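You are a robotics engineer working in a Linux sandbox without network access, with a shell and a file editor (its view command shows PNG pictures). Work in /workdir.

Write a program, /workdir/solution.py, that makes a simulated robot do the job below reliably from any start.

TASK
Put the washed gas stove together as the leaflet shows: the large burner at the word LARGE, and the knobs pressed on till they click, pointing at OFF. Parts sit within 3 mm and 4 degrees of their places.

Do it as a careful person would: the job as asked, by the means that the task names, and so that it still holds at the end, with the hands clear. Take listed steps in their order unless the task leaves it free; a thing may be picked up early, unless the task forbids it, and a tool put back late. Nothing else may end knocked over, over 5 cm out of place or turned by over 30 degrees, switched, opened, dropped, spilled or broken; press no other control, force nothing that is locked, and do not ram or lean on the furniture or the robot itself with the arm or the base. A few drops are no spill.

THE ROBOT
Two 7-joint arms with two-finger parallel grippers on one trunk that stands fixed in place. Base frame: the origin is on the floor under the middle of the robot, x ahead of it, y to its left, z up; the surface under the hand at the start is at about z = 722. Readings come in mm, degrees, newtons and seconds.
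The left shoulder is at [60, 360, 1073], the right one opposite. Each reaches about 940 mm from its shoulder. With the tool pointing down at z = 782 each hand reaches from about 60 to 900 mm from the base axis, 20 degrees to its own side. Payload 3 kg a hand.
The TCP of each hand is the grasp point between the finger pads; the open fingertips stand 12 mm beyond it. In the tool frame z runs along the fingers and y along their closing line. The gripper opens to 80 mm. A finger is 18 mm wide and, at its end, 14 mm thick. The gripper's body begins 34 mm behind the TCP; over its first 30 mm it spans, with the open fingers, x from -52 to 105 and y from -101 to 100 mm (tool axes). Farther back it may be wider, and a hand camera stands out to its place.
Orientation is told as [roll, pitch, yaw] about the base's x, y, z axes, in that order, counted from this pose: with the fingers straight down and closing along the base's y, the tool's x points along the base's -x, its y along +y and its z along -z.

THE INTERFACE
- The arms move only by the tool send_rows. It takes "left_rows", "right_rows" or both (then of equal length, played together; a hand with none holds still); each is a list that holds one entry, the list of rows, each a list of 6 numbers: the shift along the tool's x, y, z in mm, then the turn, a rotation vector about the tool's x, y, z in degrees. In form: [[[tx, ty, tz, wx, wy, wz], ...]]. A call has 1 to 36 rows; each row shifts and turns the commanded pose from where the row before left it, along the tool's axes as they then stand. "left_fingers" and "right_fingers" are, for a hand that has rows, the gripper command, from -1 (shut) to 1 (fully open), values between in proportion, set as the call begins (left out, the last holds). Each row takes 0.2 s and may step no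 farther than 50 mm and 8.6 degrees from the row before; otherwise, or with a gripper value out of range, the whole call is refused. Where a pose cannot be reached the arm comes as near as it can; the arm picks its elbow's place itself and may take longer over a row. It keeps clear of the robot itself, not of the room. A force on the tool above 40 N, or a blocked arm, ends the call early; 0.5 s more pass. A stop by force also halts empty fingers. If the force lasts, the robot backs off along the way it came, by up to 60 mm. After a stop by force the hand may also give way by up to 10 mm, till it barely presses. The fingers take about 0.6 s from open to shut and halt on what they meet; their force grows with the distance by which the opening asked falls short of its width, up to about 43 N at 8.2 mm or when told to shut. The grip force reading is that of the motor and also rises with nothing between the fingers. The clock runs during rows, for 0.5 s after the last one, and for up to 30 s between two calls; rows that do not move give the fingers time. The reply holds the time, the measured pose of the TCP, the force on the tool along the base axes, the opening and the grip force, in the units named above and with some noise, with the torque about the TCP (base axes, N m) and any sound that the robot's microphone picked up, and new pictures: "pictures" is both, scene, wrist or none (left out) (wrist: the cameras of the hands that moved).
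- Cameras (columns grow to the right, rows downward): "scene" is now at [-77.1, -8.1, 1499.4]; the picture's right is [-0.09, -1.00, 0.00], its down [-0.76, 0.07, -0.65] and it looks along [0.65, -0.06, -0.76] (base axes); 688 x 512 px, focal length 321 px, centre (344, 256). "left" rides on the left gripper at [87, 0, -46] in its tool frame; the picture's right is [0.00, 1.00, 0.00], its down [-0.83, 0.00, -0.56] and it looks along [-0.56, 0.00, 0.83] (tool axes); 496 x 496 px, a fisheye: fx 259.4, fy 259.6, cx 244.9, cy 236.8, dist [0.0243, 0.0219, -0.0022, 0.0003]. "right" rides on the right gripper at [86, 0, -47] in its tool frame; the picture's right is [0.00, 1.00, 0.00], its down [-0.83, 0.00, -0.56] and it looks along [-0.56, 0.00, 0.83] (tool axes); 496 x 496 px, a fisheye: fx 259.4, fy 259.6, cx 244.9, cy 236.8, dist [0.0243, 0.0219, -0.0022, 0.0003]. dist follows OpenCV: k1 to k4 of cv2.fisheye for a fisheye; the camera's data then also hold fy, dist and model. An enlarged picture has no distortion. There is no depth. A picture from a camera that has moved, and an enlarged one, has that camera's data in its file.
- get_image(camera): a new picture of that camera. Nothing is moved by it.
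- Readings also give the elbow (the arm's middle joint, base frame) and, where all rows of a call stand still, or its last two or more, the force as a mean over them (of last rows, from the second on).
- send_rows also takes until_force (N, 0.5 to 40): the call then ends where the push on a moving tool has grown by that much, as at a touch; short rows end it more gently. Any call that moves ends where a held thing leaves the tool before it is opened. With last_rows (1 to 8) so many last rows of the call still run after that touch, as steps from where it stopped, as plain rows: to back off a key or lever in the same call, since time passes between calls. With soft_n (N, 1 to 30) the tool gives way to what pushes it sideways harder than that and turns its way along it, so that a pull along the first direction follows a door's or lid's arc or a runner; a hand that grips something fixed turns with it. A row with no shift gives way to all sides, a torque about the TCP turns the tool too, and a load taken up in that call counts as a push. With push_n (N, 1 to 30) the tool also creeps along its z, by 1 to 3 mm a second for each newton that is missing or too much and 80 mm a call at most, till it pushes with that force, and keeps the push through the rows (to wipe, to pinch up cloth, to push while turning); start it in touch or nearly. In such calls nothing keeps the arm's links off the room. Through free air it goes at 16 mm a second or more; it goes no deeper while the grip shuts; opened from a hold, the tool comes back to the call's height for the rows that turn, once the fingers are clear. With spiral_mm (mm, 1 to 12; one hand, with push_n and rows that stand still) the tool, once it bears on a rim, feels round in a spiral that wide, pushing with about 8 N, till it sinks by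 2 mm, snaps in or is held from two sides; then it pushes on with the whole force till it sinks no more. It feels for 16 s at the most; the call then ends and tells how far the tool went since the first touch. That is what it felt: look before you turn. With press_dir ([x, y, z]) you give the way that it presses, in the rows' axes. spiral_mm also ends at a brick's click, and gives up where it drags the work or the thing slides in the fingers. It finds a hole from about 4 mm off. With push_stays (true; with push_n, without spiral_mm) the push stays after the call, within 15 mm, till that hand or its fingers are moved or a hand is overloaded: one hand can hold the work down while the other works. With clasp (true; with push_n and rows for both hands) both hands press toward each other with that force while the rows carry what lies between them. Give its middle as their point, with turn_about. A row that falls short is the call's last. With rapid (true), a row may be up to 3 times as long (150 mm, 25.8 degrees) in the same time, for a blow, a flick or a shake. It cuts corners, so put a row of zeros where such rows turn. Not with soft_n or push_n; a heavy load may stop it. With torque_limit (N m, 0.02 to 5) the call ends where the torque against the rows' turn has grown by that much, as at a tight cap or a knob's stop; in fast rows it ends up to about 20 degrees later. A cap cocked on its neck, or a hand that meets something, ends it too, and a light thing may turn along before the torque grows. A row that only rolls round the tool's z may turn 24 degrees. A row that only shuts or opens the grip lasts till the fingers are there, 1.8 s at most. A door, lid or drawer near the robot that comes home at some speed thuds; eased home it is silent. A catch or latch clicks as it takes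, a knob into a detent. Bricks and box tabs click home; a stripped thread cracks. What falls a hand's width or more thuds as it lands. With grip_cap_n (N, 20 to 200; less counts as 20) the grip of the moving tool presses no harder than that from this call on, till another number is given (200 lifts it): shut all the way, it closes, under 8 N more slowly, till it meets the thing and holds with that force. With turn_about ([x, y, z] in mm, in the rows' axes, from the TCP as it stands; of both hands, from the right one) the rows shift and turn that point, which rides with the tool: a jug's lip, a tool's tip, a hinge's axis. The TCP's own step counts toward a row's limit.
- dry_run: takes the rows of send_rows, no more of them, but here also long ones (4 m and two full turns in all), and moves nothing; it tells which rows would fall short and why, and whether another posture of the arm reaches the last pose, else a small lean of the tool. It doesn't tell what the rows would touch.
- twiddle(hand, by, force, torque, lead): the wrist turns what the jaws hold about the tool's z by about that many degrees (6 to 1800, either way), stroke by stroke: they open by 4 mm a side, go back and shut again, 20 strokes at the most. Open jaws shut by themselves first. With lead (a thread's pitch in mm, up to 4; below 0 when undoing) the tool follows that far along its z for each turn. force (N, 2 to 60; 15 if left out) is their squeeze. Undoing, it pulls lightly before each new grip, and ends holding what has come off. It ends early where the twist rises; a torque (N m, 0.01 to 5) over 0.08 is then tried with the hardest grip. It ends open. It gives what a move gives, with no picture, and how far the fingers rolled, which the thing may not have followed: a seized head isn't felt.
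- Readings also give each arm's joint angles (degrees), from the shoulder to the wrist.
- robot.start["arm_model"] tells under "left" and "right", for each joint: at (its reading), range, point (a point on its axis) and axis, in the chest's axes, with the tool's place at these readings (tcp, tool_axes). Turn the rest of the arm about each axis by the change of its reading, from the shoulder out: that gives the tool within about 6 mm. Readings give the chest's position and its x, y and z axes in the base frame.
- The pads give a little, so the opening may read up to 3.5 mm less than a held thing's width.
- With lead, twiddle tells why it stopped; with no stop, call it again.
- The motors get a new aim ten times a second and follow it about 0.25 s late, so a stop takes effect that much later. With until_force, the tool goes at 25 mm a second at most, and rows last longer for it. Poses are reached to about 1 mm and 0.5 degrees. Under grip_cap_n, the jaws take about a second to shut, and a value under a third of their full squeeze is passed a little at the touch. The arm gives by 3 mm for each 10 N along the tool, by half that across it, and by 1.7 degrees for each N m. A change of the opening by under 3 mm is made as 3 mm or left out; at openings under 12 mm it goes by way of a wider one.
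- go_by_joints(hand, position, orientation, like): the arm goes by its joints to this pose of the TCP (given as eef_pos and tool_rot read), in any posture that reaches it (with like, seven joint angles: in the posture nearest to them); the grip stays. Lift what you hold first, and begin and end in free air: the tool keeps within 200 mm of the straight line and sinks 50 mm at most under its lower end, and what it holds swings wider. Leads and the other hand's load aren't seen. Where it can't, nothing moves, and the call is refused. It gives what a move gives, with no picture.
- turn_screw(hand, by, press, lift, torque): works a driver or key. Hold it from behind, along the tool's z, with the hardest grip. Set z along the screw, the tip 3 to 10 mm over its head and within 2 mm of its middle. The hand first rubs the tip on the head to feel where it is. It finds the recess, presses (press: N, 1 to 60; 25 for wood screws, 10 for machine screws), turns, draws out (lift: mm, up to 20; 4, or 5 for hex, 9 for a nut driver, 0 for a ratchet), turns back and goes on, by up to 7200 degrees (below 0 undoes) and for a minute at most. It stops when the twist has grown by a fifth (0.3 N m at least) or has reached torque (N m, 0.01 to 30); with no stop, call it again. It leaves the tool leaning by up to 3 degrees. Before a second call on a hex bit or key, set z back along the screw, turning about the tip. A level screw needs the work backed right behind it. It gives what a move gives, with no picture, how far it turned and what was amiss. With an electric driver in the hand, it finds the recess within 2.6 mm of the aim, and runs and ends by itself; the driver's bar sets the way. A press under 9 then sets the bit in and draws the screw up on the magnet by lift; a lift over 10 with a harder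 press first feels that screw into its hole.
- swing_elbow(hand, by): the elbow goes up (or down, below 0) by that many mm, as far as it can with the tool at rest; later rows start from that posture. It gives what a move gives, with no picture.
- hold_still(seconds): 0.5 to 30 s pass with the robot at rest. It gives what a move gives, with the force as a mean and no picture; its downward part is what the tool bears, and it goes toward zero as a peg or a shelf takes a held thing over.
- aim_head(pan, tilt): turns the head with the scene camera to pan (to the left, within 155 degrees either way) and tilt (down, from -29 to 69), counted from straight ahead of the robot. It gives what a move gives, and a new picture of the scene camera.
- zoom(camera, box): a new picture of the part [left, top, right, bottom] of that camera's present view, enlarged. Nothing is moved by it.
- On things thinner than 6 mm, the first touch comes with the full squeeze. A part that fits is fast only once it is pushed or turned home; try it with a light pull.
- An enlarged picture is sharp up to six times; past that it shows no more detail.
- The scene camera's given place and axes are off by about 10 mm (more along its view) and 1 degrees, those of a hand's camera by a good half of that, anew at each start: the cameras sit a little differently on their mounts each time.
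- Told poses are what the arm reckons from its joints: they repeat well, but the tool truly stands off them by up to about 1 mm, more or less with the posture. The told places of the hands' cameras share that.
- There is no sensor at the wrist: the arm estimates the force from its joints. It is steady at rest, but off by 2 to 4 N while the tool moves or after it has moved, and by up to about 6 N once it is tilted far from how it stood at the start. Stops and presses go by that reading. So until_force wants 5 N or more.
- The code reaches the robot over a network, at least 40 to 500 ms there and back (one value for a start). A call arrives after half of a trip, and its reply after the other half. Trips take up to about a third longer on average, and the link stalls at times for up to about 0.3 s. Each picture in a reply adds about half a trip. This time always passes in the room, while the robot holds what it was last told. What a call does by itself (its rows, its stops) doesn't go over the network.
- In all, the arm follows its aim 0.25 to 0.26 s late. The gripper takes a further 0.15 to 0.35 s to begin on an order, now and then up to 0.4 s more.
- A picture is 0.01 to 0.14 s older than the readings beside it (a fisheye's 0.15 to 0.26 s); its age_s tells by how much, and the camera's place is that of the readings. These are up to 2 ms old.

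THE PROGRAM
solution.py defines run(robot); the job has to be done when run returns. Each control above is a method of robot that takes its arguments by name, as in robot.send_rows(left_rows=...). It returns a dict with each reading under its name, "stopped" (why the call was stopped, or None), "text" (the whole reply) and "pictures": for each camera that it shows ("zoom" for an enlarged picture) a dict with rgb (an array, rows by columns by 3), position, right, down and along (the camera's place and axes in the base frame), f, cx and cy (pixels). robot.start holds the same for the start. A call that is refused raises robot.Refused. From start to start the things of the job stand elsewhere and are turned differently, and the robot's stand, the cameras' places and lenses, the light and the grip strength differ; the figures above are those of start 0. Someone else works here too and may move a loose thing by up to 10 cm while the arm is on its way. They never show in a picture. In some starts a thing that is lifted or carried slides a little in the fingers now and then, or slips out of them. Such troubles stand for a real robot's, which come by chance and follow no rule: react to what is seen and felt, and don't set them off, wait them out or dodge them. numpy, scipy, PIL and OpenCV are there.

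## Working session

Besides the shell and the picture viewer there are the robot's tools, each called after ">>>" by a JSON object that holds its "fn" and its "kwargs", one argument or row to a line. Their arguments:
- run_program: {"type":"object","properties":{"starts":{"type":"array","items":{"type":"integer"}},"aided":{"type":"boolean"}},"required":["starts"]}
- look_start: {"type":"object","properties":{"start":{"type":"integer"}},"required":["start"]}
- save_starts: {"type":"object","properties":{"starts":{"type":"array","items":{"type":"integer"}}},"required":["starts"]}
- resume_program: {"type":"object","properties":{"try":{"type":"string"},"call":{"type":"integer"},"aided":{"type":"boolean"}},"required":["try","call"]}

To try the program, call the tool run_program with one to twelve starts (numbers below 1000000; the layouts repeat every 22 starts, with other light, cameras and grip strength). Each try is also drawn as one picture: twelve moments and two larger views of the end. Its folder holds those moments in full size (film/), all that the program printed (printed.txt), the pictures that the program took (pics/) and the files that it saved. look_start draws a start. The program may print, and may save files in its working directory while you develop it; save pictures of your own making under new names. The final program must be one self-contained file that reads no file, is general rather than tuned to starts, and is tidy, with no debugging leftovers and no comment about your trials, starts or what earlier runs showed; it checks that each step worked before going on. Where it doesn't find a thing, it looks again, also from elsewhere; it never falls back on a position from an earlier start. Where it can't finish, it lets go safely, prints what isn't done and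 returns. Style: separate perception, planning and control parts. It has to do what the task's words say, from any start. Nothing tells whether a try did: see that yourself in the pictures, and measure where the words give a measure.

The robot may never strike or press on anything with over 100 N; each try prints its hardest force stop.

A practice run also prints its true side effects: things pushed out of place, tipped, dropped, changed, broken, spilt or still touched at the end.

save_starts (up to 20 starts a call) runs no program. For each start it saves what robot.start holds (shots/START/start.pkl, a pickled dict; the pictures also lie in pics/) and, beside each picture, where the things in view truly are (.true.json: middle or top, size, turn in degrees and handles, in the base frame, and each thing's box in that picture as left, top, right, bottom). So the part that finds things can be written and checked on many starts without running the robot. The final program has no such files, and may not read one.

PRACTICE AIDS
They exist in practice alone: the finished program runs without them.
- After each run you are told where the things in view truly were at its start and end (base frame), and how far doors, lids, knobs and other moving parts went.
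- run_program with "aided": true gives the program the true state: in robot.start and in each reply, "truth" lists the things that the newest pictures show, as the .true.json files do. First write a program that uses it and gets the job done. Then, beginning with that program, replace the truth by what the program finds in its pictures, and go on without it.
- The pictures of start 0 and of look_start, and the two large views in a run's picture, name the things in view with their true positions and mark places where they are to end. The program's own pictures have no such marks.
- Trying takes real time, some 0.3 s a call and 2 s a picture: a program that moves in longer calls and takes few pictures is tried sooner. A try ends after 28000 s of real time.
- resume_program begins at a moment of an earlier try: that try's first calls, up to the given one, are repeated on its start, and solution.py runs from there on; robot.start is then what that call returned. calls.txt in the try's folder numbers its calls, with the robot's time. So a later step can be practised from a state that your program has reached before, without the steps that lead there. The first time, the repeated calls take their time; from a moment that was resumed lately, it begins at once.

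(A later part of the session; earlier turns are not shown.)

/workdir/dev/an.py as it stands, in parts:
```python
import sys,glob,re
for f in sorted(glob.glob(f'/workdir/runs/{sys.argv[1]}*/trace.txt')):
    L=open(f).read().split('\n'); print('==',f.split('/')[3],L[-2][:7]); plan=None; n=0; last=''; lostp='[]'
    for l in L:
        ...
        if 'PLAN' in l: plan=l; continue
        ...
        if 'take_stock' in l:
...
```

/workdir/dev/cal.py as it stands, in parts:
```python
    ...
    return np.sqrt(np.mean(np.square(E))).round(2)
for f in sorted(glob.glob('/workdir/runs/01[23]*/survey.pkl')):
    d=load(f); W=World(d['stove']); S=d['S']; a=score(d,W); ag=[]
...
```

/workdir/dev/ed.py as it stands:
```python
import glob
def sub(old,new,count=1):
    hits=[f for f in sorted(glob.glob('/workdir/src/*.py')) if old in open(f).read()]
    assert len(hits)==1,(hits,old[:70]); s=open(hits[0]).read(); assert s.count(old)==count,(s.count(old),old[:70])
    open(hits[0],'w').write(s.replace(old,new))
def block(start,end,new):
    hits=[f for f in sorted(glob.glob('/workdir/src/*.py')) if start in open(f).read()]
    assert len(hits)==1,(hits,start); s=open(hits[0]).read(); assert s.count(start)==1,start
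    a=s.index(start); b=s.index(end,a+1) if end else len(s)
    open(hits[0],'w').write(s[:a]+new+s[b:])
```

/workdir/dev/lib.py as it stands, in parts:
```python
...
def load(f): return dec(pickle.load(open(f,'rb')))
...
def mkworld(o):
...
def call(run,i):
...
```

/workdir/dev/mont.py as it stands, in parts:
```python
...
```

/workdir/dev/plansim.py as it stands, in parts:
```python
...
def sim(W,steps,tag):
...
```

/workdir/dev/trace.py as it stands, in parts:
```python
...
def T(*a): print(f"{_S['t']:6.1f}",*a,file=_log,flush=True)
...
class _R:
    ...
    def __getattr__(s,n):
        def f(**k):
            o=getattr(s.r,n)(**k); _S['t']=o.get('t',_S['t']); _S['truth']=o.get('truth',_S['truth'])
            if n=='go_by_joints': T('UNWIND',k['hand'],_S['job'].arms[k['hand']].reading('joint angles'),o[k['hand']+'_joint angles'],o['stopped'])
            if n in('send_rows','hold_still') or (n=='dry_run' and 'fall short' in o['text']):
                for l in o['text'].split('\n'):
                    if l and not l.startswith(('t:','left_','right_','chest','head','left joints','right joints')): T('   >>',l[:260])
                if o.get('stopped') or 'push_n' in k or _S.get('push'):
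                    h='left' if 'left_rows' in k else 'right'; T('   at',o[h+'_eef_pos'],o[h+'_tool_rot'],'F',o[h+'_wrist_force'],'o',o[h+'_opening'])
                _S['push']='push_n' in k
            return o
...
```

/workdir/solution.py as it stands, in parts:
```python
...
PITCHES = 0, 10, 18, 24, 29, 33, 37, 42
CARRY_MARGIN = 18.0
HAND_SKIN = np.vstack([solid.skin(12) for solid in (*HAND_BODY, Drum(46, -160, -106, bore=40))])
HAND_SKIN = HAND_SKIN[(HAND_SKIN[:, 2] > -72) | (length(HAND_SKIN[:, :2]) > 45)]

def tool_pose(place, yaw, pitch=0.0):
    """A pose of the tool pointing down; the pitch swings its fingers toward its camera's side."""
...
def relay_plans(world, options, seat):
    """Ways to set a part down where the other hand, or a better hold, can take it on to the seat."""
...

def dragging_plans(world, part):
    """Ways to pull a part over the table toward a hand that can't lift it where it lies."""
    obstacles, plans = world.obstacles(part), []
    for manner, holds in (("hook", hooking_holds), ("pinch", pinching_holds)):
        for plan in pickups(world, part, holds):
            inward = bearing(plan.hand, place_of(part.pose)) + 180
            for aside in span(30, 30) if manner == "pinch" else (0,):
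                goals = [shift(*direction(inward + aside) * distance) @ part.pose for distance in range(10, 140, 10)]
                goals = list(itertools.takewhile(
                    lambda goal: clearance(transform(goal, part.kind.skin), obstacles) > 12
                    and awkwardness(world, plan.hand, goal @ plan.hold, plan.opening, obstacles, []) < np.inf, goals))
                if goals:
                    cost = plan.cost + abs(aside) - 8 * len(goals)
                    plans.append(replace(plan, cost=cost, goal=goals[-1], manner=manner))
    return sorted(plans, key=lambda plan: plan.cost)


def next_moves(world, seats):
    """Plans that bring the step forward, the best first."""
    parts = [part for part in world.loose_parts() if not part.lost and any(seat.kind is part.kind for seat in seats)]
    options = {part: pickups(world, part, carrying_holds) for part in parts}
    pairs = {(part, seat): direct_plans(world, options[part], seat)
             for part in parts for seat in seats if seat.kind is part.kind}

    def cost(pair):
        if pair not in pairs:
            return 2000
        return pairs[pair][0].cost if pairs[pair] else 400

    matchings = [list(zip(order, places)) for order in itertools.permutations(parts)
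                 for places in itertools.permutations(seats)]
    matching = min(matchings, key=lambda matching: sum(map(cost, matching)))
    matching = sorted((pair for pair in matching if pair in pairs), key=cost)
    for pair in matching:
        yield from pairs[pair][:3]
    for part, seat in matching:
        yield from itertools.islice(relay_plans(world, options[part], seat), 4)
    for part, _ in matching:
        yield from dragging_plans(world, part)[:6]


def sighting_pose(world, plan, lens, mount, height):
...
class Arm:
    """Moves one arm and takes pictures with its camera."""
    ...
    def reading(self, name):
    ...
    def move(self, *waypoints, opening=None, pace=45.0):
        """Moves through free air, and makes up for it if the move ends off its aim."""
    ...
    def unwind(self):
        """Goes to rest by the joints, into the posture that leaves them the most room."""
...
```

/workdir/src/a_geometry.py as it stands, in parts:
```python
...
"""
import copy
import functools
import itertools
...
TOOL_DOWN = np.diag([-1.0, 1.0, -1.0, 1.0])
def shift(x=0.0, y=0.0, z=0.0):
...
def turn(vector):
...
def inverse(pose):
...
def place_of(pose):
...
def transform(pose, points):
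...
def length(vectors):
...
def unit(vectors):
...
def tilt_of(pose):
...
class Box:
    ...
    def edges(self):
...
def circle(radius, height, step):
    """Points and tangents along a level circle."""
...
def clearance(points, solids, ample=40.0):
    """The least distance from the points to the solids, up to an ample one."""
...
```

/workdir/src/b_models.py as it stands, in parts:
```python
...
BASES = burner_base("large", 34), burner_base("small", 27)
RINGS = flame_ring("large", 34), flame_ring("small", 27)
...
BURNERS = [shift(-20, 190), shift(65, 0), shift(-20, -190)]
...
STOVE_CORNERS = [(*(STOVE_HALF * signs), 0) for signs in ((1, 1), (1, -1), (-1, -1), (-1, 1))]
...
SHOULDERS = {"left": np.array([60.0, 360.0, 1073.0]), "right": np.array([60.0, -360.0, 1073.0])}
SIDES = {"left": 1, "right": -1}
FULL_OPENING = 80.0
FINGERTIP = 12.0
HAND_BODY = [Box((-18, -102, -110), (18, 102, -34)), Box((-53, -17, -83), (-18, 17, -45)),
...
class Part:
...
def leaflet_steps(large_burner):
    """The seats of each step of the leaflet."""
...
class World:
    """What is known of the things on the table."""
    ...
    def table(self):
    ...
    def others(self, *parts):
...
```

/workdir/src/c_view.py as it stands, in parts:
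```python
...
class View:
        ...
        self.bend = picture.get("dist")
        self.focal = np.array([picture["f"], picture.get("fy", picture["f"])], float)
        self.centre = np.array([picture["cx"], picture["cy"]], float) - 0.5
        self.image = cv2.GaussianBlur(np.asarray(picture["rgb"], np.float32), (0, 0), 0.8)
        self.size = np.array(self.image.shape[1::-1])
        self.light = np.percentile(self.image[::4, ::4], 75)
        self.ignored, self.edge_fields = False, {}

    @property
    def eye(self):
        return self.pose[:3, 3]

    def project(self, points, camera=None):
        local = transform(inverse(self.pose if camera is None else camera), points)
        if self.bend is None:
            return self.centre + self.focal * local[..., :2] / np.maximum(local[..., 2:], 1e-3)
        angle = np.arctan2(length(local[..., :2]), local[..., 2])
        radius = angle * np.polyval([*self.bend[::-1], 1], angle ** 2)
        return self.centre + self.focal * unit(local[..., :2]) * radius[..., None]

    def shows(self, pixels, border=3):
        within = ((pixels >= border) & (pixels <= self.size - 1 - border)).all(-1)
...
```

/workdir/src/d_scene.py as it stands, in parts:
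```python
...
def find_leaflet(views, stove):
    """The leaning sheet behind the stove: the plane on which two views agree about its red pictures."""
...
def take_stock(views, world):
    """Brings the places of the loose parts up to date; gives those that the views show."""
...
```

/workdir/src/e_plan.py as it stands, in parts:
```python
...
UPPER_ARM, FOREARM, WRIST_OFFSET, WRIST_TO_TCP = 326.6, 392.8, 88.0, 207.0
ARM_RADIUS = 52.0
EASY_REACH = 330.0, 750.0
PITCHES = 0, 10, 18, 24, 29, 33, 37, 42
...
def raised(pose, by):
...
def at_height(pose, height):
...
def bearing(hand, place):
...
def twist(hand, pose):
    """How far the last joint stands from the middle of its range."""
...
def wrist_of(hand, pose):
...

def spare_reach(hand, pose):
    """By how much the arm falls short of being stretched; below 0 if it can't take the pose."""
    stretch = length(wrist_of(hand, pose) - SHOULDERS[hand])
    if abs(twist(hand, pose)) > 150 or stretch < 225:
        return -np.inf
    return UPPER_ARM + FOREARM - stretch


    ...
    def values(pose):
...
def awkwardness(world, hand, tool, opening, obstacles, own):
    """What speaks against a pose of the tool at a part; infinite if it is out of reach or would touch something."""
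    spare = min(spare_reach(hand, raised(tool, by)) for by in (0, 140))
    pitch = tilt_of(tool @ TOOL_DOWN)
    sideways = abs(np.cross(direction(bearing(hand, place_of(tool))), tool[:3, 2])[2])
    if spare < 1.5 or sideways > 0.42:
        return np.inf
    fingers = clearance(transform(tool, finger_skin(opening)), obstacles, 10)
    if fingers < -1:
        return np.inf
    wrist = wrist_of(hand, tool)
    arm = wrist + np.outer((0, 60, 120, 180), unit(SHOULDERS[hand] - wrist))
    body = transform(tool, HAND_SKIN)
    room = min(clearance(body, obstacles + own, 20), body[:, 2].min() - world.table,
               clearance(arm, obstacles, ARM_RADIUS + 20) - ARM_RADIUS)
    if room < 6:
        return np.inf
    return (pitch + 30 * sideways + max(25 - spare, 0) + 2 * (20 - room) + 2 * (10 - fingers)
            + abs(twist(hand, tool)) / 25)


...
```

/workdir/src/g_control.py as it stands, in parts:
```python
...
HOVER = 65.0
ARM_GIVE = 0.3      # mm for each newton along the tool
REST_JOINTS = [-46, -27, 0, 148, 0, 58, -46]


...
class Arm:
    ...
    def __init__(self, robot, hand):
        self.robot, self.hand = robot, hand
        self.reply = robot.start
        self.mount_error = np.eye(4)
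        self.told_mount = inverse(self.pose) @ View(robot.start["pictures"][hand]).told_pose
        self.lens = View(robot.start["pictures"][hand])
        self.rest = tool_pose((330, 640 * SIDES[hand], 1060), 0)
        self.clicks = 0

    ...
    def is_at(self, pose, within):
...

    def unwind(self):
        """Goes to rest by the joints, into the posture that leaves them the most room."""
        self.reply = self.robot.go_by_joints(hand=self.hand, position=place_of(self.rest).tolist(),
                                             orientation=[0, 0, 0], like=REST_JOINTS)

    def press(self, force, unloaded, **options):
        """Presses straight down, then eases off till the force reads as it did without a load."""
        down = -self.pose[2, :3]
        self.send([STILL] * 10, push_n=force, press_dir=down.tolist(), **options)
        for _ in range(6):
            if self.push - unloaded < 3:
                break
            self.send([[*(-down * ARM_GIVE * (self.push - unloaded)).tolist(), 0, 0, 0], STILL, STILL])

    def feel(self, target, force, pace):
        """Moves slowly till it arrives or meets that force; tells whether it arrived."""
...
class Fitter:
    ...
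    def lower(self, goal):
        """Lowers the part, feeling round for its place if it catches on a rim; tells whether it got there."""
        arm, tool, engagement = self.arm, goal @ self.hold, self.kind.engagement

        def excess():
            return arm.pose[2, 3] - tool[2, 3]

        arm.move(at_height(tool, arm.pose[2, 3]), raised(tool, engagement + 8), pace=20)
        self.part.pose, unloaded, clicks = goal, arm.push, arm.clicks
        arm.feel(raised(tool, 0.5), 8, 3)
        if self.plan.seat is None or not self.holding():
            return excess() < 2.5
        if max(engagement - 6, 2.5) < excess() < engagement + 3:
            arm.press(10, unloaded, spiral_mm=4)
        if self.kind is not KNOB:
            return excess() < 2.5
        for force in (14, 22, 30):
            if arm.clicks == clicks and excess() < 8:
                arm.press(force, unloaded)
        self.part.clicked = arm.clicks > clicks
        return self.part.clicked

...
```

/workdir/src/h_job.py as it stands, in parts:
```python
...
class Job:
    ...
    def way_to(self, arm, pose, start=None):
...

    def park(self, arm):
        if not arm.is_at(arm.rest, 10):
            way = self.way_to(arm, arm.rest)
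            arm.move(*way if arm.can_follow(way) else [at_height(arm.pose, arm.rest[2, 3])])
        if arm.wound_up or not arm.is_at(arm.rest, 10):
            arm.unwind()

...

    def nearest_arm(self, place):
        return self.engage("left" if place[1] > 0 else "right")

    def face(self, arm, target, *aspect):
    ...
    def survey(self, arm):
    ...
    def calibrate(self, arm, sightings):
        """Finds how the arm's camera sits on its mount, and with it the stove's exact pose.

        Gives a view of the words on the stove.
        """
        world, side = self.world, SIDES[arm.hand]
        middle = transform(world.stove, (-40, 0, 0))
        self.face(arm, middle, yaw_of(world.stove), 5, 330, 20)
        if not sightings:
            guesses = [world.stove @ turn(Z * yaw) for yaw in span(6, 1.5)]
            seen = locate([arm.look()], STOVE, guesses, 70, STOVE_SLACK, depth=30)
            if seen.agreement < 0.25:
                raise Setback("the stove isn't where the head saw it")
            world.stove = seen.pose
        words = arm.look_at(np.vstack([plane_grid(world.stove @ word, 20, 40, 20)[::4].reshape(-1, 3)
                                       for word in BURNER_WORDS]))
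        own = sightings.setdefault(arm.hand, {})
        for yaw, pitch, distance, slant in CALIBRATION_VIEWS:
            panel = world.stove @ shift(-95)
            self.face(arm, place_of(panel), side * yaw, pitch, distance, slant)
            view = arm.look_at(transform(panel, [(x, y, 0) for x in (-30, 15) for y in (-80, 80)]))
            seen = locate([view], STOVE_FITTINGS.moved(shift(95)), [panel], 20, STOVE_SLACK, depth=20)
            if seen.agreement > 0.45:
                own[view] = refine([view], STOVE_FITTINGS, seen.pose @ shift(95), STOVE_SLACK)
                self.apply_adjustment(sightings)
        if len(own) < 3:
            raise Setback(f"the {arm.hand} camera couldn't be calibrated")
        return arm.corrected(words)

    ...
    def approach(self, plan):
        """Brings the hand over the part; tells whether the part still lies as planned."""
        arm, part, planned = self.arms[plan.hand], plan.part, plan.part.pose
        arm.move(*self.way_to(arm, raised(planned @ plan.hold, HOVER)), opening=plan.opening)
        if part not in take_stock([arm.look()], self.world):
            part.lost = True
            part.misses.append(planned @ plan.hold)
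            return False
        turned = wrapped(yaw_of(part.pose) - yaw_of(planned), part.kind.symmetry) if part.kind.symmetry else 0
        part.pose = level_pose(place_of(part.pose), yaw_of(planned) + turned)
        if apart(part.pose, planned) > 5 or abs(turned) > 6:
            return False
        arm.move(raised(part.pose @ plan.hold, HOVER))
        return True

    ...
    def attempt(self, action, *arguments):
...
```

```bash
cd /workdir; python3 dev/an.py 017 24
```

```text
== 017_start1  953.3 
 239.2 PLAN left large burner base [821.5 144.2 726.4] pitch 0 cost 19 left burner
    250.2 #16 take_stock 3 seen; lost [] moved [('large base', 92)]
 343.4 PLAN left small burner base [807. 31.3 726.4] pitch 10 cost 59 middle burner
    368.2 #29 fit_held 0.80+0.57 [ 0. -0.4 0.8][0.1 1.9 0. ]
 432.2 PLAN right large flame ring [ 880. -169.3 726.4] pitch 24 cost 74 left burner
    482.3 UNWIND right [-153.8 61.3 120.3 143.6 -49.6 82.6 -5.1] [-44.5, -27.2, -1.5, 147.8, -0.7, 59.5, -45.4] None
 551.2 PLAN left small burner cap [537.8 464. 726.4] pitch 10 cost 42 middle burner
    571.1 >> stopped in row 4 (left hand): the held thing left the tool
    571.1 SETBACK the left arm was stopped (stopped in row 4 (left hand): the held thing left the tool)
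 577.6 PLAN left small burner cap [641.7 378.3 726.4] pitch 10 cost 42 middle burner
    614.3 #59 fit_resting small cap 0.75+0.63 [-1.5 -1.4 0.4][ 0.6 -3.3 0. ]
 736.4 PLAN right pan support [ 558.2 -566.6 726.4] pitch 0 cost 9 left burner
    757.9 #76 fit_held 0.80+0.66 [-0.2 -0. 0.4][0.1 2.2 0. ]
 801.0 PLAN right knob [ 523.6 -730. 726.4] pitch 0 cost 15 right spindle
    824.5 #86 fit_held 0.99+0.77 [-1.1 0.1 2.5][0.1 0.7 0.1]
== 017_start11  909.8 
 169.7 PLAN left drip pan [648.7 392.4 710.8] pitch 0 cost 13 middle burner
    188.3 >> stopped in row 14 (left hand): force
 344.2 PLAN left large burner base [882.8 312.1 710.8] pitch 18 cost 48 left burner
    392.1 UNWIND left [-153.2 62.1 120.3 143.5 -50.1 83.6 -4.2] [-44.6, -27.2, -1.2, 147.8, -0.9, 59.5, -45.4] None
 431.8 PLAN right small flame ring [ 722.9 -242.5 710.8] pitch 0 cost 23 middle burner
    449.6 >> stopped in row 13 (right hand): force
    449.6 SETBACK the hand met something on its way down to the small ring
    461.0 #37 take_stock 6 seen; lost [] moved [('small ring', 83)]
 602.9 PLAN left small burner cap [765.4 357. 710.8] pitch 0 cost 14 right burner
    626.6 #61 fit_guide 0.77+0.57 [-0.3 -2. -0.2]
 737.9 PLAN right knob [ 302.9 -599.6 710.8] pitch 0 cost 18 middle spindle
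    769.7 >> stops so far: 1, the hardest at 40 N
    769.7 >> stopped in row 5 (right hand): the force on the tool passed its limit at 40 N (the readings are from after the stop)
    773.5 >> the right tool went since the first touch: [-0.5, -0.2, -10.9]
    773.5 >> stops so far: 1, the hardest at 40 N
    773.5 >> stopped in row 10 (right hand): it sank and bears again, or is held from two sides
    776.4 >> stops so far: 1, the hardest at 40 N
 845.3 PLAN right knob [ 584.2 -536.3 710.8] pitch 0 cost 23 left spindle
    875.7 #91 fit_held 0.95+0.77 [ 1.3 -0. -2.3][-0.3 -1.6 -0.1]
    879.3 >> stops so far: 1, the hardest at 40 N
    884.9 >> the right tool went since the first touch: [0.8, 0.0, -10.7]
    884.9 >> stops so far: 1, the hardest at 40 N
    884.9 >> stopped in row 10 (right hand): it sank and bears again, or is held from two sides
    887.8 >> stops so far: 1, the hardest at 40 N
== 017_start13  214.2 
    9.2 UNWIND right [ 9.8 -43.4 -50.2 146. -34.3 69.2 -17.6] [-44.3, -27.3, -1.7, 148.0, -0.7, 59.2, -45.4] None
    59.1 >> right hand would fall short: row 2, 3 (row 2: the arm would meet the other arm; short by 37.0 mm and 17.0 degrees; no clear posture reaches the last pose from here; it does with the
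    59.1 >> right hand would fall short: row 2, 3 (row 2: the arm would meet the other arm; short by 34.0 mm and 4.0 degrees; another posture of the arm reaches the last pose)
    70.2 >> right hand would fall short: row 3, 4 (row 3: the arm would meet the other arm; short by 21.0 mm and 27.0 degrees; another posture of the arm reaches the last pose)
    70.2 >> right hand would fall short: row 3, 4 (row 3: the arm would meet the other arm; short by 16.0 mm and 18.0 degrees; another posture of the arm reaches the last pose)
    70.2 >> right hand would fall short: row 3, 4 (row 3: the arm would meet the other arm; short by 7.0 mm and 7.0 degrees; another posture of the arm reaches the last pose)
    70.2 SETBACK the right arm can't reach a place to look from
    125.7 >> right hand would fall short: row 2, 3 (row 2: the arm would meet the other arm; short by 31.0 mm and 17.0 degrees; no clear posture reaches the last pose from here; it does with th
    125.7 >> right hand would fall short: row 2, 3 (row 2: the arm would meet the other arm; short by 30.0 mm and 4.0 degrees; another posture of the arm reaches the last pose)
    137.6 >> right hand would fall short: row 3, 4 (row 3: the arm would meet the other arm; short by 20.0 mm and 26.0 degrees; another posture of the arm reaches the last pose)
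    137.6 >> right hand would fall short: row 3, 4 (row 3: the arm would meet the other arm; short by 16.0 mm and 19.0 degrees; another posture of the arm reaches the last pose)
    137.6 >> right hand would fall short: row 3, 4 (row 3: the arm would meet the other arm; short by 7.0 mm and 7.0 degrees; another posture of the arm reaches the last pose)
    137.6 SETBACK the right arm can't reach a place to look from
    192.9 >> right hand would fall short: row 2, 3 (row 2: the arm would meet the other arm; short by 32.0 mm and 17.0 degrees; no clear posture reaches the last pose from here; it does with th
    192.9 >> right hand would fall short: row 2, 3 (row 2: the arm would meet the other arm; short by 30.0 mm and 4.0 degrees; another posture of the arm reaches the last pose)
    204.8 >> right hand would fall short: row 3, 4 (row 3: the arm would meet the other arm; short by 18.0 mm and 24.0 degrees; another posture of the arm reaches the last pose)
    204.8 >> right hand would fall short: row 3, 4 (row 3: the arm would meet the other arm; short by 13.0 mm and 14.0 degrees; another posture of the arm reaches the last pose)
    204.8 >> right hand would fall short: row 3, 4 (row 3: the arm would meet the other arm; short by 3.0 mm and 3.0 degrees; another posture of the arm reaches the last pose)
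    204.8 SETBACK the right arm can't reach a place to look from
== 017_start4 1015.0 
 194.6 PLAN left drip pan [936.8 298.9 715. ] pitch 42 cost 176 middle burner
    211.7 >> the left forearm leant on something, up to 22 N
    211.7 >> stops so far: 1
    211.7 >> stopped in row 13 (left hand): the arm was blocked (forearm on something outside)
    211.7 SETBACK the hand met something on its way down to the drip pan
    213.0 >> the left forearm leant on something, up to 6 N
    213.0 >> stops so far: 1
    215.1 >> the left forearm leant on something, up to 8 N
    215.1 >> stops so far: 1
 223.3 PLAN left drip pan [936. 298.8 715. ] pitch 42 cost 235 middle burner
    243.3 >> the left forearm leant on something, up to 21 N
    243.3 >> stops so far: 2
    243.3 >> stopped in row 14 (left hand): the arm was blocked (forearm on something outside)
    243.3 SETBACK the hand met something on its way down to the drip pan
    244.7 >> stops so far: 2
 254.9 PLAN left drip pan [935.6 298.5 715. ] pitch 42 cost 294 middle burner
    275.1 >> the left forearm leant on something, up to 21 N
    275.1 >> stops so far: 3
    275.1 >> stopped in row 13 (left hand): the arm was blocked
    275.1 SETBACK the hand met something on its way down to the drip pan
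    276.4 >> the left forearm leant on something, up to 7 N
    276.4 >> stops so far: 3
    278.5 >> the left forearm leant on something, up to 6 N
    278.5 >> stops so far: 3
 286.6 PLAN left drip pan [936. 298.7 715. ] pitch 42 cost 355 middle burner
    307.1 >> the left forearm leant on something, up to 12 N
    307.1 >> stops so far: 4
    307.1 >> stopped in row 14 (left hand): the arm was blocked (forearm on something outside)
```

View /workdir/runs/017_start4/film.png

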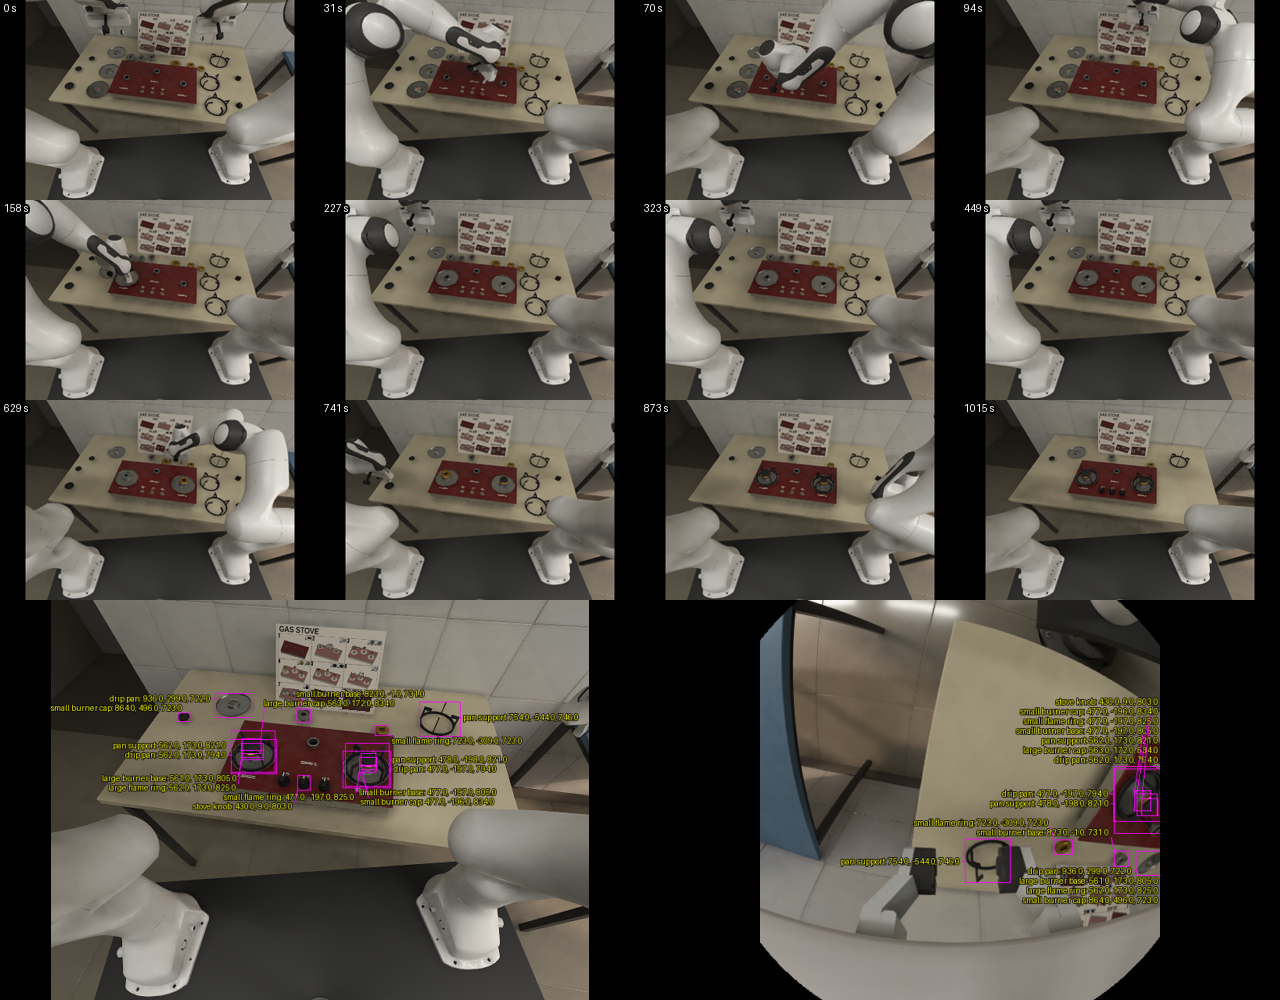

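```bash
cd /workdir && ls runs/017_start4/film; grep -n "large flame ring" -A6 runs/017_start4/trace.txt | cut -c1-170 | head -14; grep -B3 -A8 "passed its limit" runs/017_start11/trace.txt | cut -c1-150
```

```text
00_0s.png
01_31s.png
02_70s.png
03_94s.png
04_158s.png
05_227s.png
06_323s.png
07_449s.png
08_629s.png
09_741s.png
10_873s.png
11_1015s.png
192: 613.5 PLAN right large flame ring [ 749.6 -192.3  715. ] pitch 0 cost 16 left burner
193- 620.5    >> stops so far: 10
194- 620.5 #45 take_stock 2 seen; lost [] moved []
195- 624.4    >> stops so far: 10
196- 628.1    >> stops so far: 10
197- 628.1    >> stopped in row 14 (right hand): the force on the tool changed by as much as was asked; the commanded pose now lies on the row's line, as far along as the
198- 628.1    at [749.7, -191.3, 743.3] [-0.1, 0.0, 163.8] F [1.5, 1.0, -0.1] o 79.9
199: 628.1 SETBACK the hand met something on its way down to the large flame ring
200- 629.4    >> stops so far: 10
201- 631.6    >> stops so far: 10
202- 633.3    >> stops so far: 10
203- 641.9    >> stops so far: 10
204: 641.9 #46 take_stock 5 seen; lost [] moved [('large flame ring', 83)]
205: 641.9 PLAN right large flame ring [ 776.3 -113.8  715. ] pitch 0 cost 16 left burner
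 764.1 #80 fit_held 1.00+0.79 [-0.2 -0.5 -0. ][ 0.  -0.   0.1]
 764.1 #81 fit_guide 0.95+0.70 [-0.4  0.   0. ]
 769.7    >> stops so far: 1, the hardest at 40 N
 769.7    >> stopped in row 5 (right hand): the force on the tool passed its limit at 40 N (the readings are from after the stop); the commanded pose 
 769.7    at [420.1, 42.0, 826.0] [0.1, 0.1, -6.7] F [0.2, -2.4, 2.7] o 11.0
 773.5    >> the right tool went since the first touch: [-0.5, -0.2, -10.9]
 773.5    >> stops so far: 1, the hardest at 40 N
 773.5    >> stopped in row 10 (right hand): it sank and bears again, or is held from two sides; the commanded pose is now the measured one
 773.5    at [419.7, 41.8, 815.0] [0.2, 0.0, -6.6] F [0.5, -1.5, 1.4] o 11.0
 776.4    >> stops so far: 1, the hardest at 40 N
 776.4    at [419.8, 42.2, 814.8] [0.1, -0.1, -6.7] F [-2.6, -4.8, 15.1] o 11.0
 777.9    >> stops so far: 1, the hardest at 40 N
```

```bash
cd /workdir && cat > dev/e7.py <<'EOF'

np.set_printoptions(suppress=True,precision=0,linewidth=200,legacy='1.25')
def run(robot):
    arm=Arm(robot,'left')
    def J(tag): print(tag,arm.reading('joint angles'),arm.reading('elbow'),round(arm.reply['t']),arm.reply['stopped'] or '')
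    Arm(robot,'right').move(tool_pose((330,-640,1060),0))
    seq=[((330,640,1060),0,0),((750,100,900),-30,0),((400,400,900),-120,0),((560,-150,900),20,0),((880,400,900),180,-30),((350,300,900),0,0),((600,200,900),-150,0),((200,740,1080),0,0),((600,0,900),0,0)]
    for mode in (0,1):
        for p,y,pt in seq:
            arm.move(tool_pose(p,y,-pt if y==180 else pt)); J(f'{p}')
            if mode:
                try:
                    arm.reply=robot.swing_elbow(hand='left',by=300); J('    swung')
                except robot.Refused as e: print('    ',e)
        arm.move(arm.rest); arm.unwind(); J('unw')
EOF
cat src/*.py dev/e7.py > solution.py
```

```text
(no output)
```

>>> {"fn": "run_program", "kwargs": {
  "starts": [4],
  "aided": true
}}

```text
start 4: the program ran to its end; ended at 137 s after 41 calls; force stops 0; side effects: none; picture: runs/018_start4/film.png
truly, at the start (base frame, mm): drip pan middle [533.0, 391.0, 722.0], turned -107.0 degrees; large burner base middle [838.0, 171.0, 731.0], turned -101.0 degrees; large flame ring middle [750.0, -192.0, 723.0], turned 180.0 degrees; large burner cap middle [578.0, 597.0, 723.0], turned 80.0 degrees; pan support middle [339.0, -400.0, 746.0], turned 48.0 degrees; drip pan middle [711.0, 335.0, 722.0], turned -108.0 degrees; small burner base middle [818.0, 83.0, 731.0], turned 169.0 degrees; small flame ring middle [680.0, -382.0, 723.0], turned 167.0 degrees; small burner cap middle [864.0, 496.0, 723.0], turned 18.0 degrees; pan support middle [533.0, -411.0, 746.0], turned 74.0 degrees; drip pan middle [936.0, 299.0, 722.0], turned -109.0 degrees; small burner base middle [823.0, -1.0, 731.0], turned -18.0 degrees; small flame ring middle [723.0, -309.0, 723.0], turned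 -129.0 degrees; small burner cap middle [749.0, 576.0, 723.0], turned 93.0 degrees; pan support middle [754.0, -544.0, 746.0], turned 13.0 degrees; stove knob middle [331.0, -550.0, 729.0], turned -111.0 degrees
truly, at the end (base frame, mm): drip pan middle [533.0, 391.0, 722.0], turned -107.0 degrees; large burner base middle [838.0, 171.0, 731.0], turned -101.0 degrees; large flame ring middle [750.0, -192.0, 723.0], turned 180.0 degrees; large burner cap middle [578.0, 597.0, 723.0], turned 80.0 degrees; pan support middle [339.0, -400.0, 746.0], turned 48.0 degrees; drip pan middle [711.0, 335.0, 722.0], turned -108.0 degrees; small burner base middle [818.0, 83.0, 731.0], turned 169.0 degrees; small flame ring middle [680.0, -382.0, 723.0], turned 167.0 degrees; small burner cap middle [864.0, 496.0, 723.0], turned 18.0 degrees; pan support middle [533.0, -411.0, 746.0], turned 74.0 degrees; drip pan middle [936.0, 299.0, 722.0], turned -109.0 degrees; small burner base middle [823.0, -1.0, 731.0], turned -18.0 degrees; small flame ring middle [723.0, -309.0, 723.0], turned -129.0 degrees; small burner cap middle [749.0, 576.0, 723.0], turned 93.0 degrees; pan support middle [754.0, -544.0, 746.0], turned 13.0 degrees; stove knob middle [266.0, -547.0, 729.0], turned -168.0 degrees
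(330, 640, 1060) [-15. -31. -29. 147. -17.  62. -32.] [ -50.  373. 1380.] 7 
(750, 100, 900) [ 21.  45.  -1.  77.   1.  58. -10.] [ 322.  259. 1240.] 12 
(400, 400, 900) [  -3.  -16.   -4.  166.   -3.   30. -125.] [  51.  366. 1399.] 18 
(560, -150, 900) [37. 40. 11. 86. -8. 54. 70.] [ 264.  188. 1262.] 24 
(880, 400, 900) [ -28.   56.   33.   77.  -46.   28. -158.] [ 347.  461. 1193.] 31 
(350, 300, 900) [ -7. -27.  25. 174.  21.  32.  -2.] [ -11.  315. 1389.] 37 
(600, 200, 900) [  -5.   18.   22.  124.  -10.   40. -127.] [ 232.  345. 1350.] 43 
(200, 740, 1080) [-63. -26.  -6. 143.  -3.  62. -67.] [  23.  309. 1394.] 50 
(600, 0, 900) [ -7.  39.  46. 103. -35.  53.  55.] [ 310.  330. 1282.] 57 
unw [-45. -27.  -1. 148.  -1.  59. -45.] [   8.  311. 1392.] 64 
(330, 640, 1060) [-45. -27.  -1. 148.  -1.  60. -45.] [   8.  311. 1392.] 65 
    swung [-45. -27.  -1. 148.  -1.  60. -45.] [   8.  311. 1392.] 66 
(750, 100, 900) [  2.  47.  25.  77. -22.  60.   1.] [ 341.  313. 1232.] 73 
    swung [  8.  46.  17.  78. -14.  59.  -2.] [ 335.  296. 1237.] 74 
(400, 400, 900) [ -21.  -16.   17.  166.   10.   30. -134.] [  56.  332. 1398.] 80 
    swung [ -21.  -16.   17.  166.   10.   30. -134.] [  56.  332. 1398.] 81 
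(560, -150, 900) [ 26.  43.  25.  85. -20.  57.  76.] [ 287.  210. 1254.] 88 
    swung [ 32.  41.  17.  86. -13.  55.  73.] [ 274.  198. 1259.] 90 
(880, 400, 900) [ -30.   57.   37.   77.  -50.   29. -156.] [ 345.  470. 1189.] 96 
    swung [ -13.   50.   12.   80.  -16.   21. -174.] [ 350.  409. 1214.] 98 
(350, 300, 900) [ 30. -27. -25. 174. -21.  32.  25.] [  12.  429. 1389.] 106 
    swung [ 30. -27. -25. 174. -21.  32.  25.] [  12.  429. 1389.] 107 
(600, 200, 900) [  45.   19.  -29.  124.   14.   40. -143.] [ 209.  266. 1348.] 112 
    swung [  45.   19.  -29.  124.   14.   40. -143.] [ 209.  266. 1348.] 114 
(200, 740, 1080) [-17. -38. -46. 142. -28.  69. -46.] [ -99.  373. 1358.] 121 
    swung [-56. -26. -13. 143.  -6.  62. -65.] [   7.  315. 1392.] 123 
(600, 0, 900) [ -3.  37.  41. 103. -30.  52.  52.] [ 301.  317. 1289.] 128 
    swung [ 13.  31.  23. 104. -16.  48.  44.] [ 276.  278. 1304.] 130 
unw [-44. -27.  -2. 148.  -1.  59. -45.] [   7.  312. 1392.] 136
```

```bash
cd /workdir/dev && grep -m3 "   at " ../runs/017_start4/trace.txt | cut -c1-120; tail -1 ../runs/017_start4/trace.txt; cat > fk.py <<'EOF'
from lib import *
M=pickle.load(open('/workdir/shots/0/start.pkl','rb'))['arm_model']
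def fk(hand,q):
    m=M[hand]; T=shift(0,0,1073); out=[]
    for a,p,ax,qq in zip(m['at'],m['point'],m['axis'],q):
        out.append((transform(T,p),T[:3,:3]@np.array(ax))); T=T@shift(*p)@turn(np.array(ax)*(qq-a))@shift(*-np.array(p))
    return out,transform(T,m['tcp']),T[:3,:3]@np.array(m['tool_axes']).T
if __name__=='__main__':
  for q in ([-30,57,37,77,-50,29,-156],[-13,50,12,80,-16,21,-174],[-3,49,0,80,0,20,-183]):
    o,t,R=fk('left',q); print(t,R[:,2],'wrist',o[5][0],'axis',o[5][1],'fore',o[4][1])
EOF
python3 fk.py
```

```text
 211.7    at [936.0, 299.6, 742.9] [0.0, 42.2, 176.2] F [1.3, -0.7, 1.8] o 71.5
 243.3    at [936.0, 299.9, 741.5] [0.4, 42.0, 176.3] F [0.7, -2.5, 1.9] o 71.0
 275.1    at [935.6, 299.1, 742.3] [0.3, 42.1, 176.3] F [1.2, -2.4, 0.7] o 71.0
1015.0 stove [538.9 -16.1 787. ] -12.85
[881.34 392.39 904.57] [ 0.5  -0.01 -0.86] wrist [ 707.46  429.38 1042.42] axis [0.35 0.92 0.2 ] fore [-0.82  0.2   0.53]
[880.69 405.05 902.16] [ 0.5   0.01 -0.86] wrist [ 700.56  412.65 1036.71] axis [0.08 0.99 0.06] fore [-0.78  0.03  0.63]
[883.91 403.18 908.39] [ 0.51  0.03 -0.86] wrist [ 702.04  393.65 1040.46] axis [-0.05  1.    0.  ] fore [-0.78 -0.04  0.63]
```

```bash
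cd /workdir/dev && cat > top.py <<'EOF'
from lib import *
def world_of(f):
    d=load(f); W=World(d['stove']); W.leaflet=find_leaflet([d['views'][0],d['views'][3]],d['stove'])
    W.steps=leaflet_steps(0); W.seats=sum(W.steps,[]); W.parts=[Part(s.kind) for s in W.seats]; take_stock(d['views'],W)
    pts=np.vstack([transform(p.pose,p.kind.skin) for p in W.others()]+[transform(W.stove,STOVE_CORNERS)]); W.extent=cv2.convexHull(pts[:,:2].astype(np.float32))
    return W
def enc(W): return dict(stove=W.stove,leaflet={'__c':'Box',**W.leaflet.__dict__},extent=W.extent,parts=[(p.kind.name,p.pose,p.lost) for p in W.parts],seats=[None]*18)
def draw(W,s=0.6):
    im=np.full((int(900*s),int(1500*s),3),255,np.uint8); P=lambda p:(int((750-p[1])*s),int((1200-p[0])*s))
    cv2.polylines(im,[np.array([P(p) for p in transform(W.stove,STOVE_CORNERS)])],True,(0,0,200))
    for b in BURNERS: cv2.circle(im,P(place_of(W.stove@b)),int(76*s),(150,150,255))
    for e in W.leaflet.edges(): cv2.line(im,P(e[0]),P(e[1]),(0,150,0))
    for p in W.others():
        c=place_of(p.pose); cv2.circle(im,P(c),int(p.kind.radius*s),(0,0,0)); cv2.putText(im,p.kind.name.split()[-1][:4]+'%d'%min(length((c-q)[:2]) for q in SHOULDERS.values()),P(c+(0,30,0)),0,0.35,(200,0,0))
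    for q in SHOULDERS.values(): cv2.circle(im,P(q),int(880*s),(200,200,0))
    return im
if __name__=='__main__':
    Ws={int(f.split('start')[1].split('/')[0]):world_of(f) for f in sorted(glob.glob('/workdir/runs/01[23]*/survey.pkl'))}
    pickle.dump({k:enc(W) for k,W in Ws.items()},open('worlds.pkl','wb'))
    cv2.imwrite('top.png',np.vstack([draw(Ws[14]),draw(Ws[15])]))
    for k in (14,15):
        W=Ws[k]; print(W.table,[(p.kind.name,transform(inverse(W.stove),place_of(p.pose))[:2].round()) for p in W.others() if p.kind in BASES+RINGS])
EOF
python3 top.py; cd ..; python3 dev/reach.py | grep -E "^1[45] "
```

```text
729.8310144939527 [('large burner base', array([264., 213.])), ('small burner base', array([300., 334.])), ('small burner base', array([266.,  90.])), ('large flame ring', array([244., -49.])), ('small flame ring', array([ 179., -340.])), ('small flame ring', array([ 266., -175.]))]
719.41872161576 [('large burner base', array([238., 295.])), ('small burner base', array([283., 178.])), ('small burner base', array([372., 251.])), ('large flame ring', array([ 329., -338.])), ('small flame ring', array([275., -88.])), ('small flame ring', array([ 229., -187.]))]
14 14 [566 570 737] pan916 sbase903 sbase892 Lbase870
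14 36 [566 570 736] pan916 sbase903 sbase892 Lbase870
14 58 [508 530 726] pan858 sbase852
14 80 [566 570 723] pan916 sbase903 sbase892 Lbase870
14 102 [508 530 734] pan858 sbase852
15 15 [600 505 728] sbase957 pan922 sbase887 Lring839
15 37 [600 505 722] sbase957 pan923 sbase887 Lring838
15 59 [600 505 737] sbase957 pan922 sbase887 Lring839
15 81 [600 505 735] sbase957 pan923 sbase887 Lring838
15 103 [600 505 736] sbase957 pan923 sbase887 Lring838
```

View /workdir/dev/top.png

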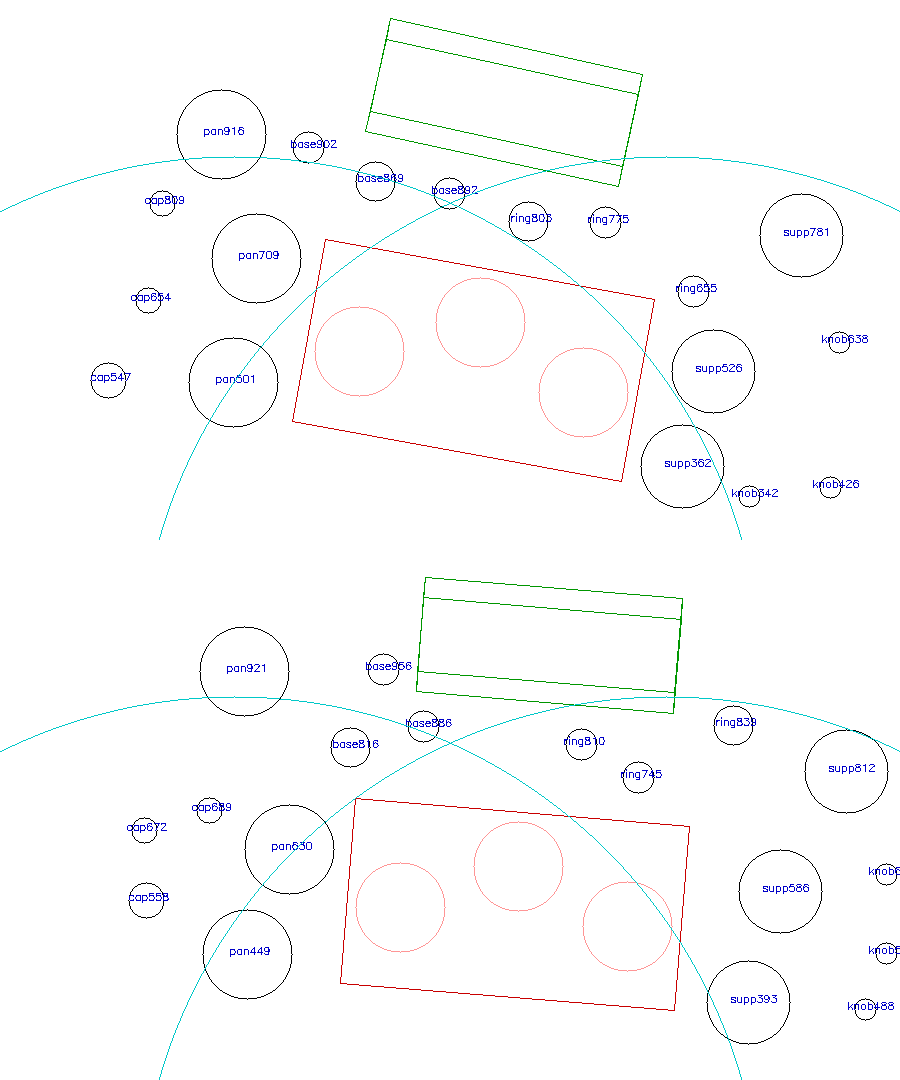

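```bash
cd /workdir/dev && cat > p3.py <<'EOF'
from ed import *
sub('''def spare_reach(''','''def forearm_of(hand, pose):
    """The centres of balls that fill the wrist and the forearm, which bulges on its inner side."""
    wrist = wrist_of(hand, pose)
    back = unit(SHOULDERS[hand] - wrist)
    inner = SIDES[hand] * unit(np.cross(back, pose[:3, 2]))
    return wrist + FOREARM_BALLS @ [back, inner]


def spare_reach(''')
sub('''ARM_RADIUS = 52.0
''','''FOREARM_BALLS = np.array([(0, 0), (0, 45), (0, 90), (60, 0), (60, 75), (120, 0), (120, 60), (180, 20)])
ARM_RADIUS = 54.0
''')
sub('''    wrist = wrist_of(hand, tool)
    arm = wrist + np.outer((0, 60, 120, 180), unit(SHOULDERS[hand] - wrist))
''','')
sub('clearance(arm, obstacles, ARM_RADIUS + 20)','clearance(forearm_of(hand, tool), obstacles, ARM_RADIUS + 20)')
sub('REST_JOINTS = [-46, -27, 0, 148, 0, 58, -46]\n','')
sub('tool_pose((330, 640 * SIDES[hand], 1060), 0)','tool_pose((200, 740 * SIDES[hand], 1080), 0)')
block('''    @property
    def wound_up''','''    @property
    def mount''','''    @property
    def winding(self):
        """How far the first and third joints have turned against each other."""
        return abs(self.reading("joint angles")[2])

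''')
block('    def unwind(','    def press(','''    def unwind(self):
        """Takes the same pose by the joints, in the posture that leaves them the most room."""
        side, pose = SIDES[self.hand], self.pose
        like = [-side * bearing(self.hand, place_of(pose)), 0, 0, 125, 0, 55, side * twist(self.hand, pose) - 45]
        self.reply = self.robot.go_by_joints(hand=self.hand, position=self.reading("eef_pos").tolist(),
                                             orientation=self.reading("tool_rot").tolist(),
                                             like=[float(angle) for angle in like])

    def raise_elbow(self):
        with contextlib.suppress(self.robot.Refused):
            self.reply = self.robot.swing_elbow(hand=self.hand, by=300)

''')
sub('import copy\n','import contextlib\nimport copy\n')
block('    def park(','    def nearest_arm','''    def straighten(self, arm):
        """Unwinds an arm that needs it, high above the table."""
        if arm.winding > 55:
            outward = (place_of(arm.pose) - SHOULDERS[arm.hand]) * (1, 1, 0)
            place = SHOULDERS[arm.hand] + unit(outward) * min(length(outward), 620)
            arm.move(at_height(arm.pose, place[2]), shift(*place - place_of(arm.pose)) @ arm.pose)
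            arm.unwind()

    def park(self, arm):
        if not arm.is_at(arm.rest, 10):
            self.straighten(arm)
            arm.move(*self.way_to(arm, arm.rest))
            self.straighten(arm)

    def engage(self, hand):
        """The arm in a sound posture, with the other one out of its way."""
        self.park(self.arms[OTHER[hand]])
        self.straighten(self.arms[hand])
        return self.arms[hand]

''')
sub('''SIDES = {"left": 1, "right": -1}
''','''SIDES = {"left": 1, "right": -1}
OTHER = {"left": "right", "right": "left"}
''')
sub('''            self.face(arm, place_of(panel), side * yaw, pitch, distance, slant)
''','''            if not self.attempt(self.face, arm, place_of(panel), side * yaw, pitch, distance, slant):
                continue
''')
sub('''        arm.move(raised(part.pose @ plan.hold, HOVER))
        return True''','''        if tilt_of(arm.pose @ TOOL_DOWN) > 20 and arm.winding > 15:
            arm.raise_elbow()
        arm.move(raised(part.pose @ plan.hold, HOVER))
        return True''')
sub('raised(tool, engagement + 8), pace=20)','raised(tool, engagement + 6), pace=20)')
sub('arm.feel(raised(tool, 0.5), 8, 3)','arm.feel(raised(tool, 0.5), 8, 1.5)')
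s=open('trace.py').read()
s=s.replace("('t:','left_',","('t:','stops so far','left_',")
s=s.replace("'o',o[h+'_opening'])","'o',o[h+'_opening'],np.round(o[h+'_joint angles']))")
s=s.replace("if n=='go_by_joints':","if n=='swing_elbow': T('swing',_S['job'].arms[k['hand']].winding,o[k['hand']+'_joint angles'][2])\n            if n=='go_by_joints':")
s=s.replace("_S['job'].arms[k['hand']].reading('joint angles'),o[k['hand']+'_joint angles'],","_S['job'].arms[k['hand']].winding,o[k['hand']+'_joint angles'][2],")
open('trace.py','w').write(s)
s=open('plansim.py').read()
s=s[:s.index("if __name__")]+'''if __name__=='__main__':
  for k,o in pickle.load(open('worlds.pkl','rb')).items():
    if len(sys.argv)<2 or str(k) in sys.argv: W=mkworld(o); sim(W,W.steps,k)
'''
open('plansim.py','w').write(s)
EOF
python3 p3.py && cat > addworlds.py <<'EOF'
from top import *
Ws=pickle.load(open('worlds.pkl','rb'))
for f in sorted(glob.glob('/workdir/runs/*/calls.pkl')):
    run=f.split('/')[3]; k=int(run.split('start')[1])%22
    if k in Ws: continue
    C=pickle.load(open(f,'rb')); idx=[i for i,c in enumerate(C) if c[0]=='take_stock']
    if len(idx)>1: Ws[k]=enc(call(run,idx[1])[1])
pickle.dump(dict(sorted(Ws.items())),open('worlds.pkl','wb')); print(sorted(Ws))
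EOF
python3 addworlds.py; python3 plansim.py 0 1 2 4 14 15
```

```text
[0, 1, 2, 4, 8, 10, 11, 13, 14, 15, 18, 20]
0 L0r L0l L0m | L0l L0r L10m | R0r R0l R37m(127) | L0r L0m L0l | R0r R0m R0l | R0m R0l R0r | 8s
1 L0l R0r L10m | L0l L10m R10r | R10r R18l R29m(99) | L0l L10m L0carry481 R0r | R0m R0l R29r(99) | R0m R0r R0l | 9s
2 L0r L0m L0l | L0l L0m L0r | L0l L0r L29pinch60 L10m | L0r L0l L0m | R0m L0l R0r | R0m R0r R0l | 8s
4 L0m L0l L42r(182) | L10l L10r R24m | R0m R0r R0l | L0m L0l L10r | L0m R0r R0l | R0r R0l R18m | 10s
14 L0l L0r L33hook60 L24m | L29l L37pinch80 L18m FAIL | R0m R0r R10l | L0m L0l L10r | R0r R0m R0l | R0l R0r R0m | 7s
15 L0l L0m L33hook130 L10r | L10l L29pinch20 L29r FAIL | R0m R10r R18l | L0l L0m L10r | R0r R0m R0l | R0l R0m R0r | 9s
```

```bash
cd /workdir/dev && cat > p4.py <<'EOF'
from ed import *
sub('''    for pair in matching:
        yield from pairs[pair][:3]
    for part, seat in matching:
        yield from itertools.islice(relay_plans(world, options[part], seat), 4)
    for part, _ in matching:
        yield from dragging_plans(world, part)[:6]
''','''    for part, seat in matching:
        if far_out(part) and all(option.cost > STRAIN for option in options[part]):
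            yield from dragging_plans(world, part)[:6]
        yield from pairs[part, seat][:3]
        yield from itertools.islice(relay_plans(world, options[part], seat), 4)
''')
sub('''def dragging_plans(''','''def far_out(part):
    return min(length((place_of(part.pose) - shoulder)[:2]) for shoulder in SHOULDERS.values()) > 800


def dragging_plans(''')
sub('CARRY_MARGIN = 18.0\n','CARRY_MARGIN = 18.0\nSTRAIN = 125.0      # the cost of a hold from which on a part is better pulled nearer first\n')
EOF
python3 p4.py; python3 plansim.py 0 4; cd ..; cat src/*.py dev/trace.py > solution.py
```

```text
0 L0r L0l L0m | L0l L0r L10m | R0r R0l R37m(127) | L0r L0m L0l | R0r R0m R0l | R0m R0l R0r | 9s
4 L0m L0l L42r(182) | L10l L10r R24m | R0m R0r R0l | L0m L0l L10r | L0m R0r R0l | R0r R0l R18m | 10s
```

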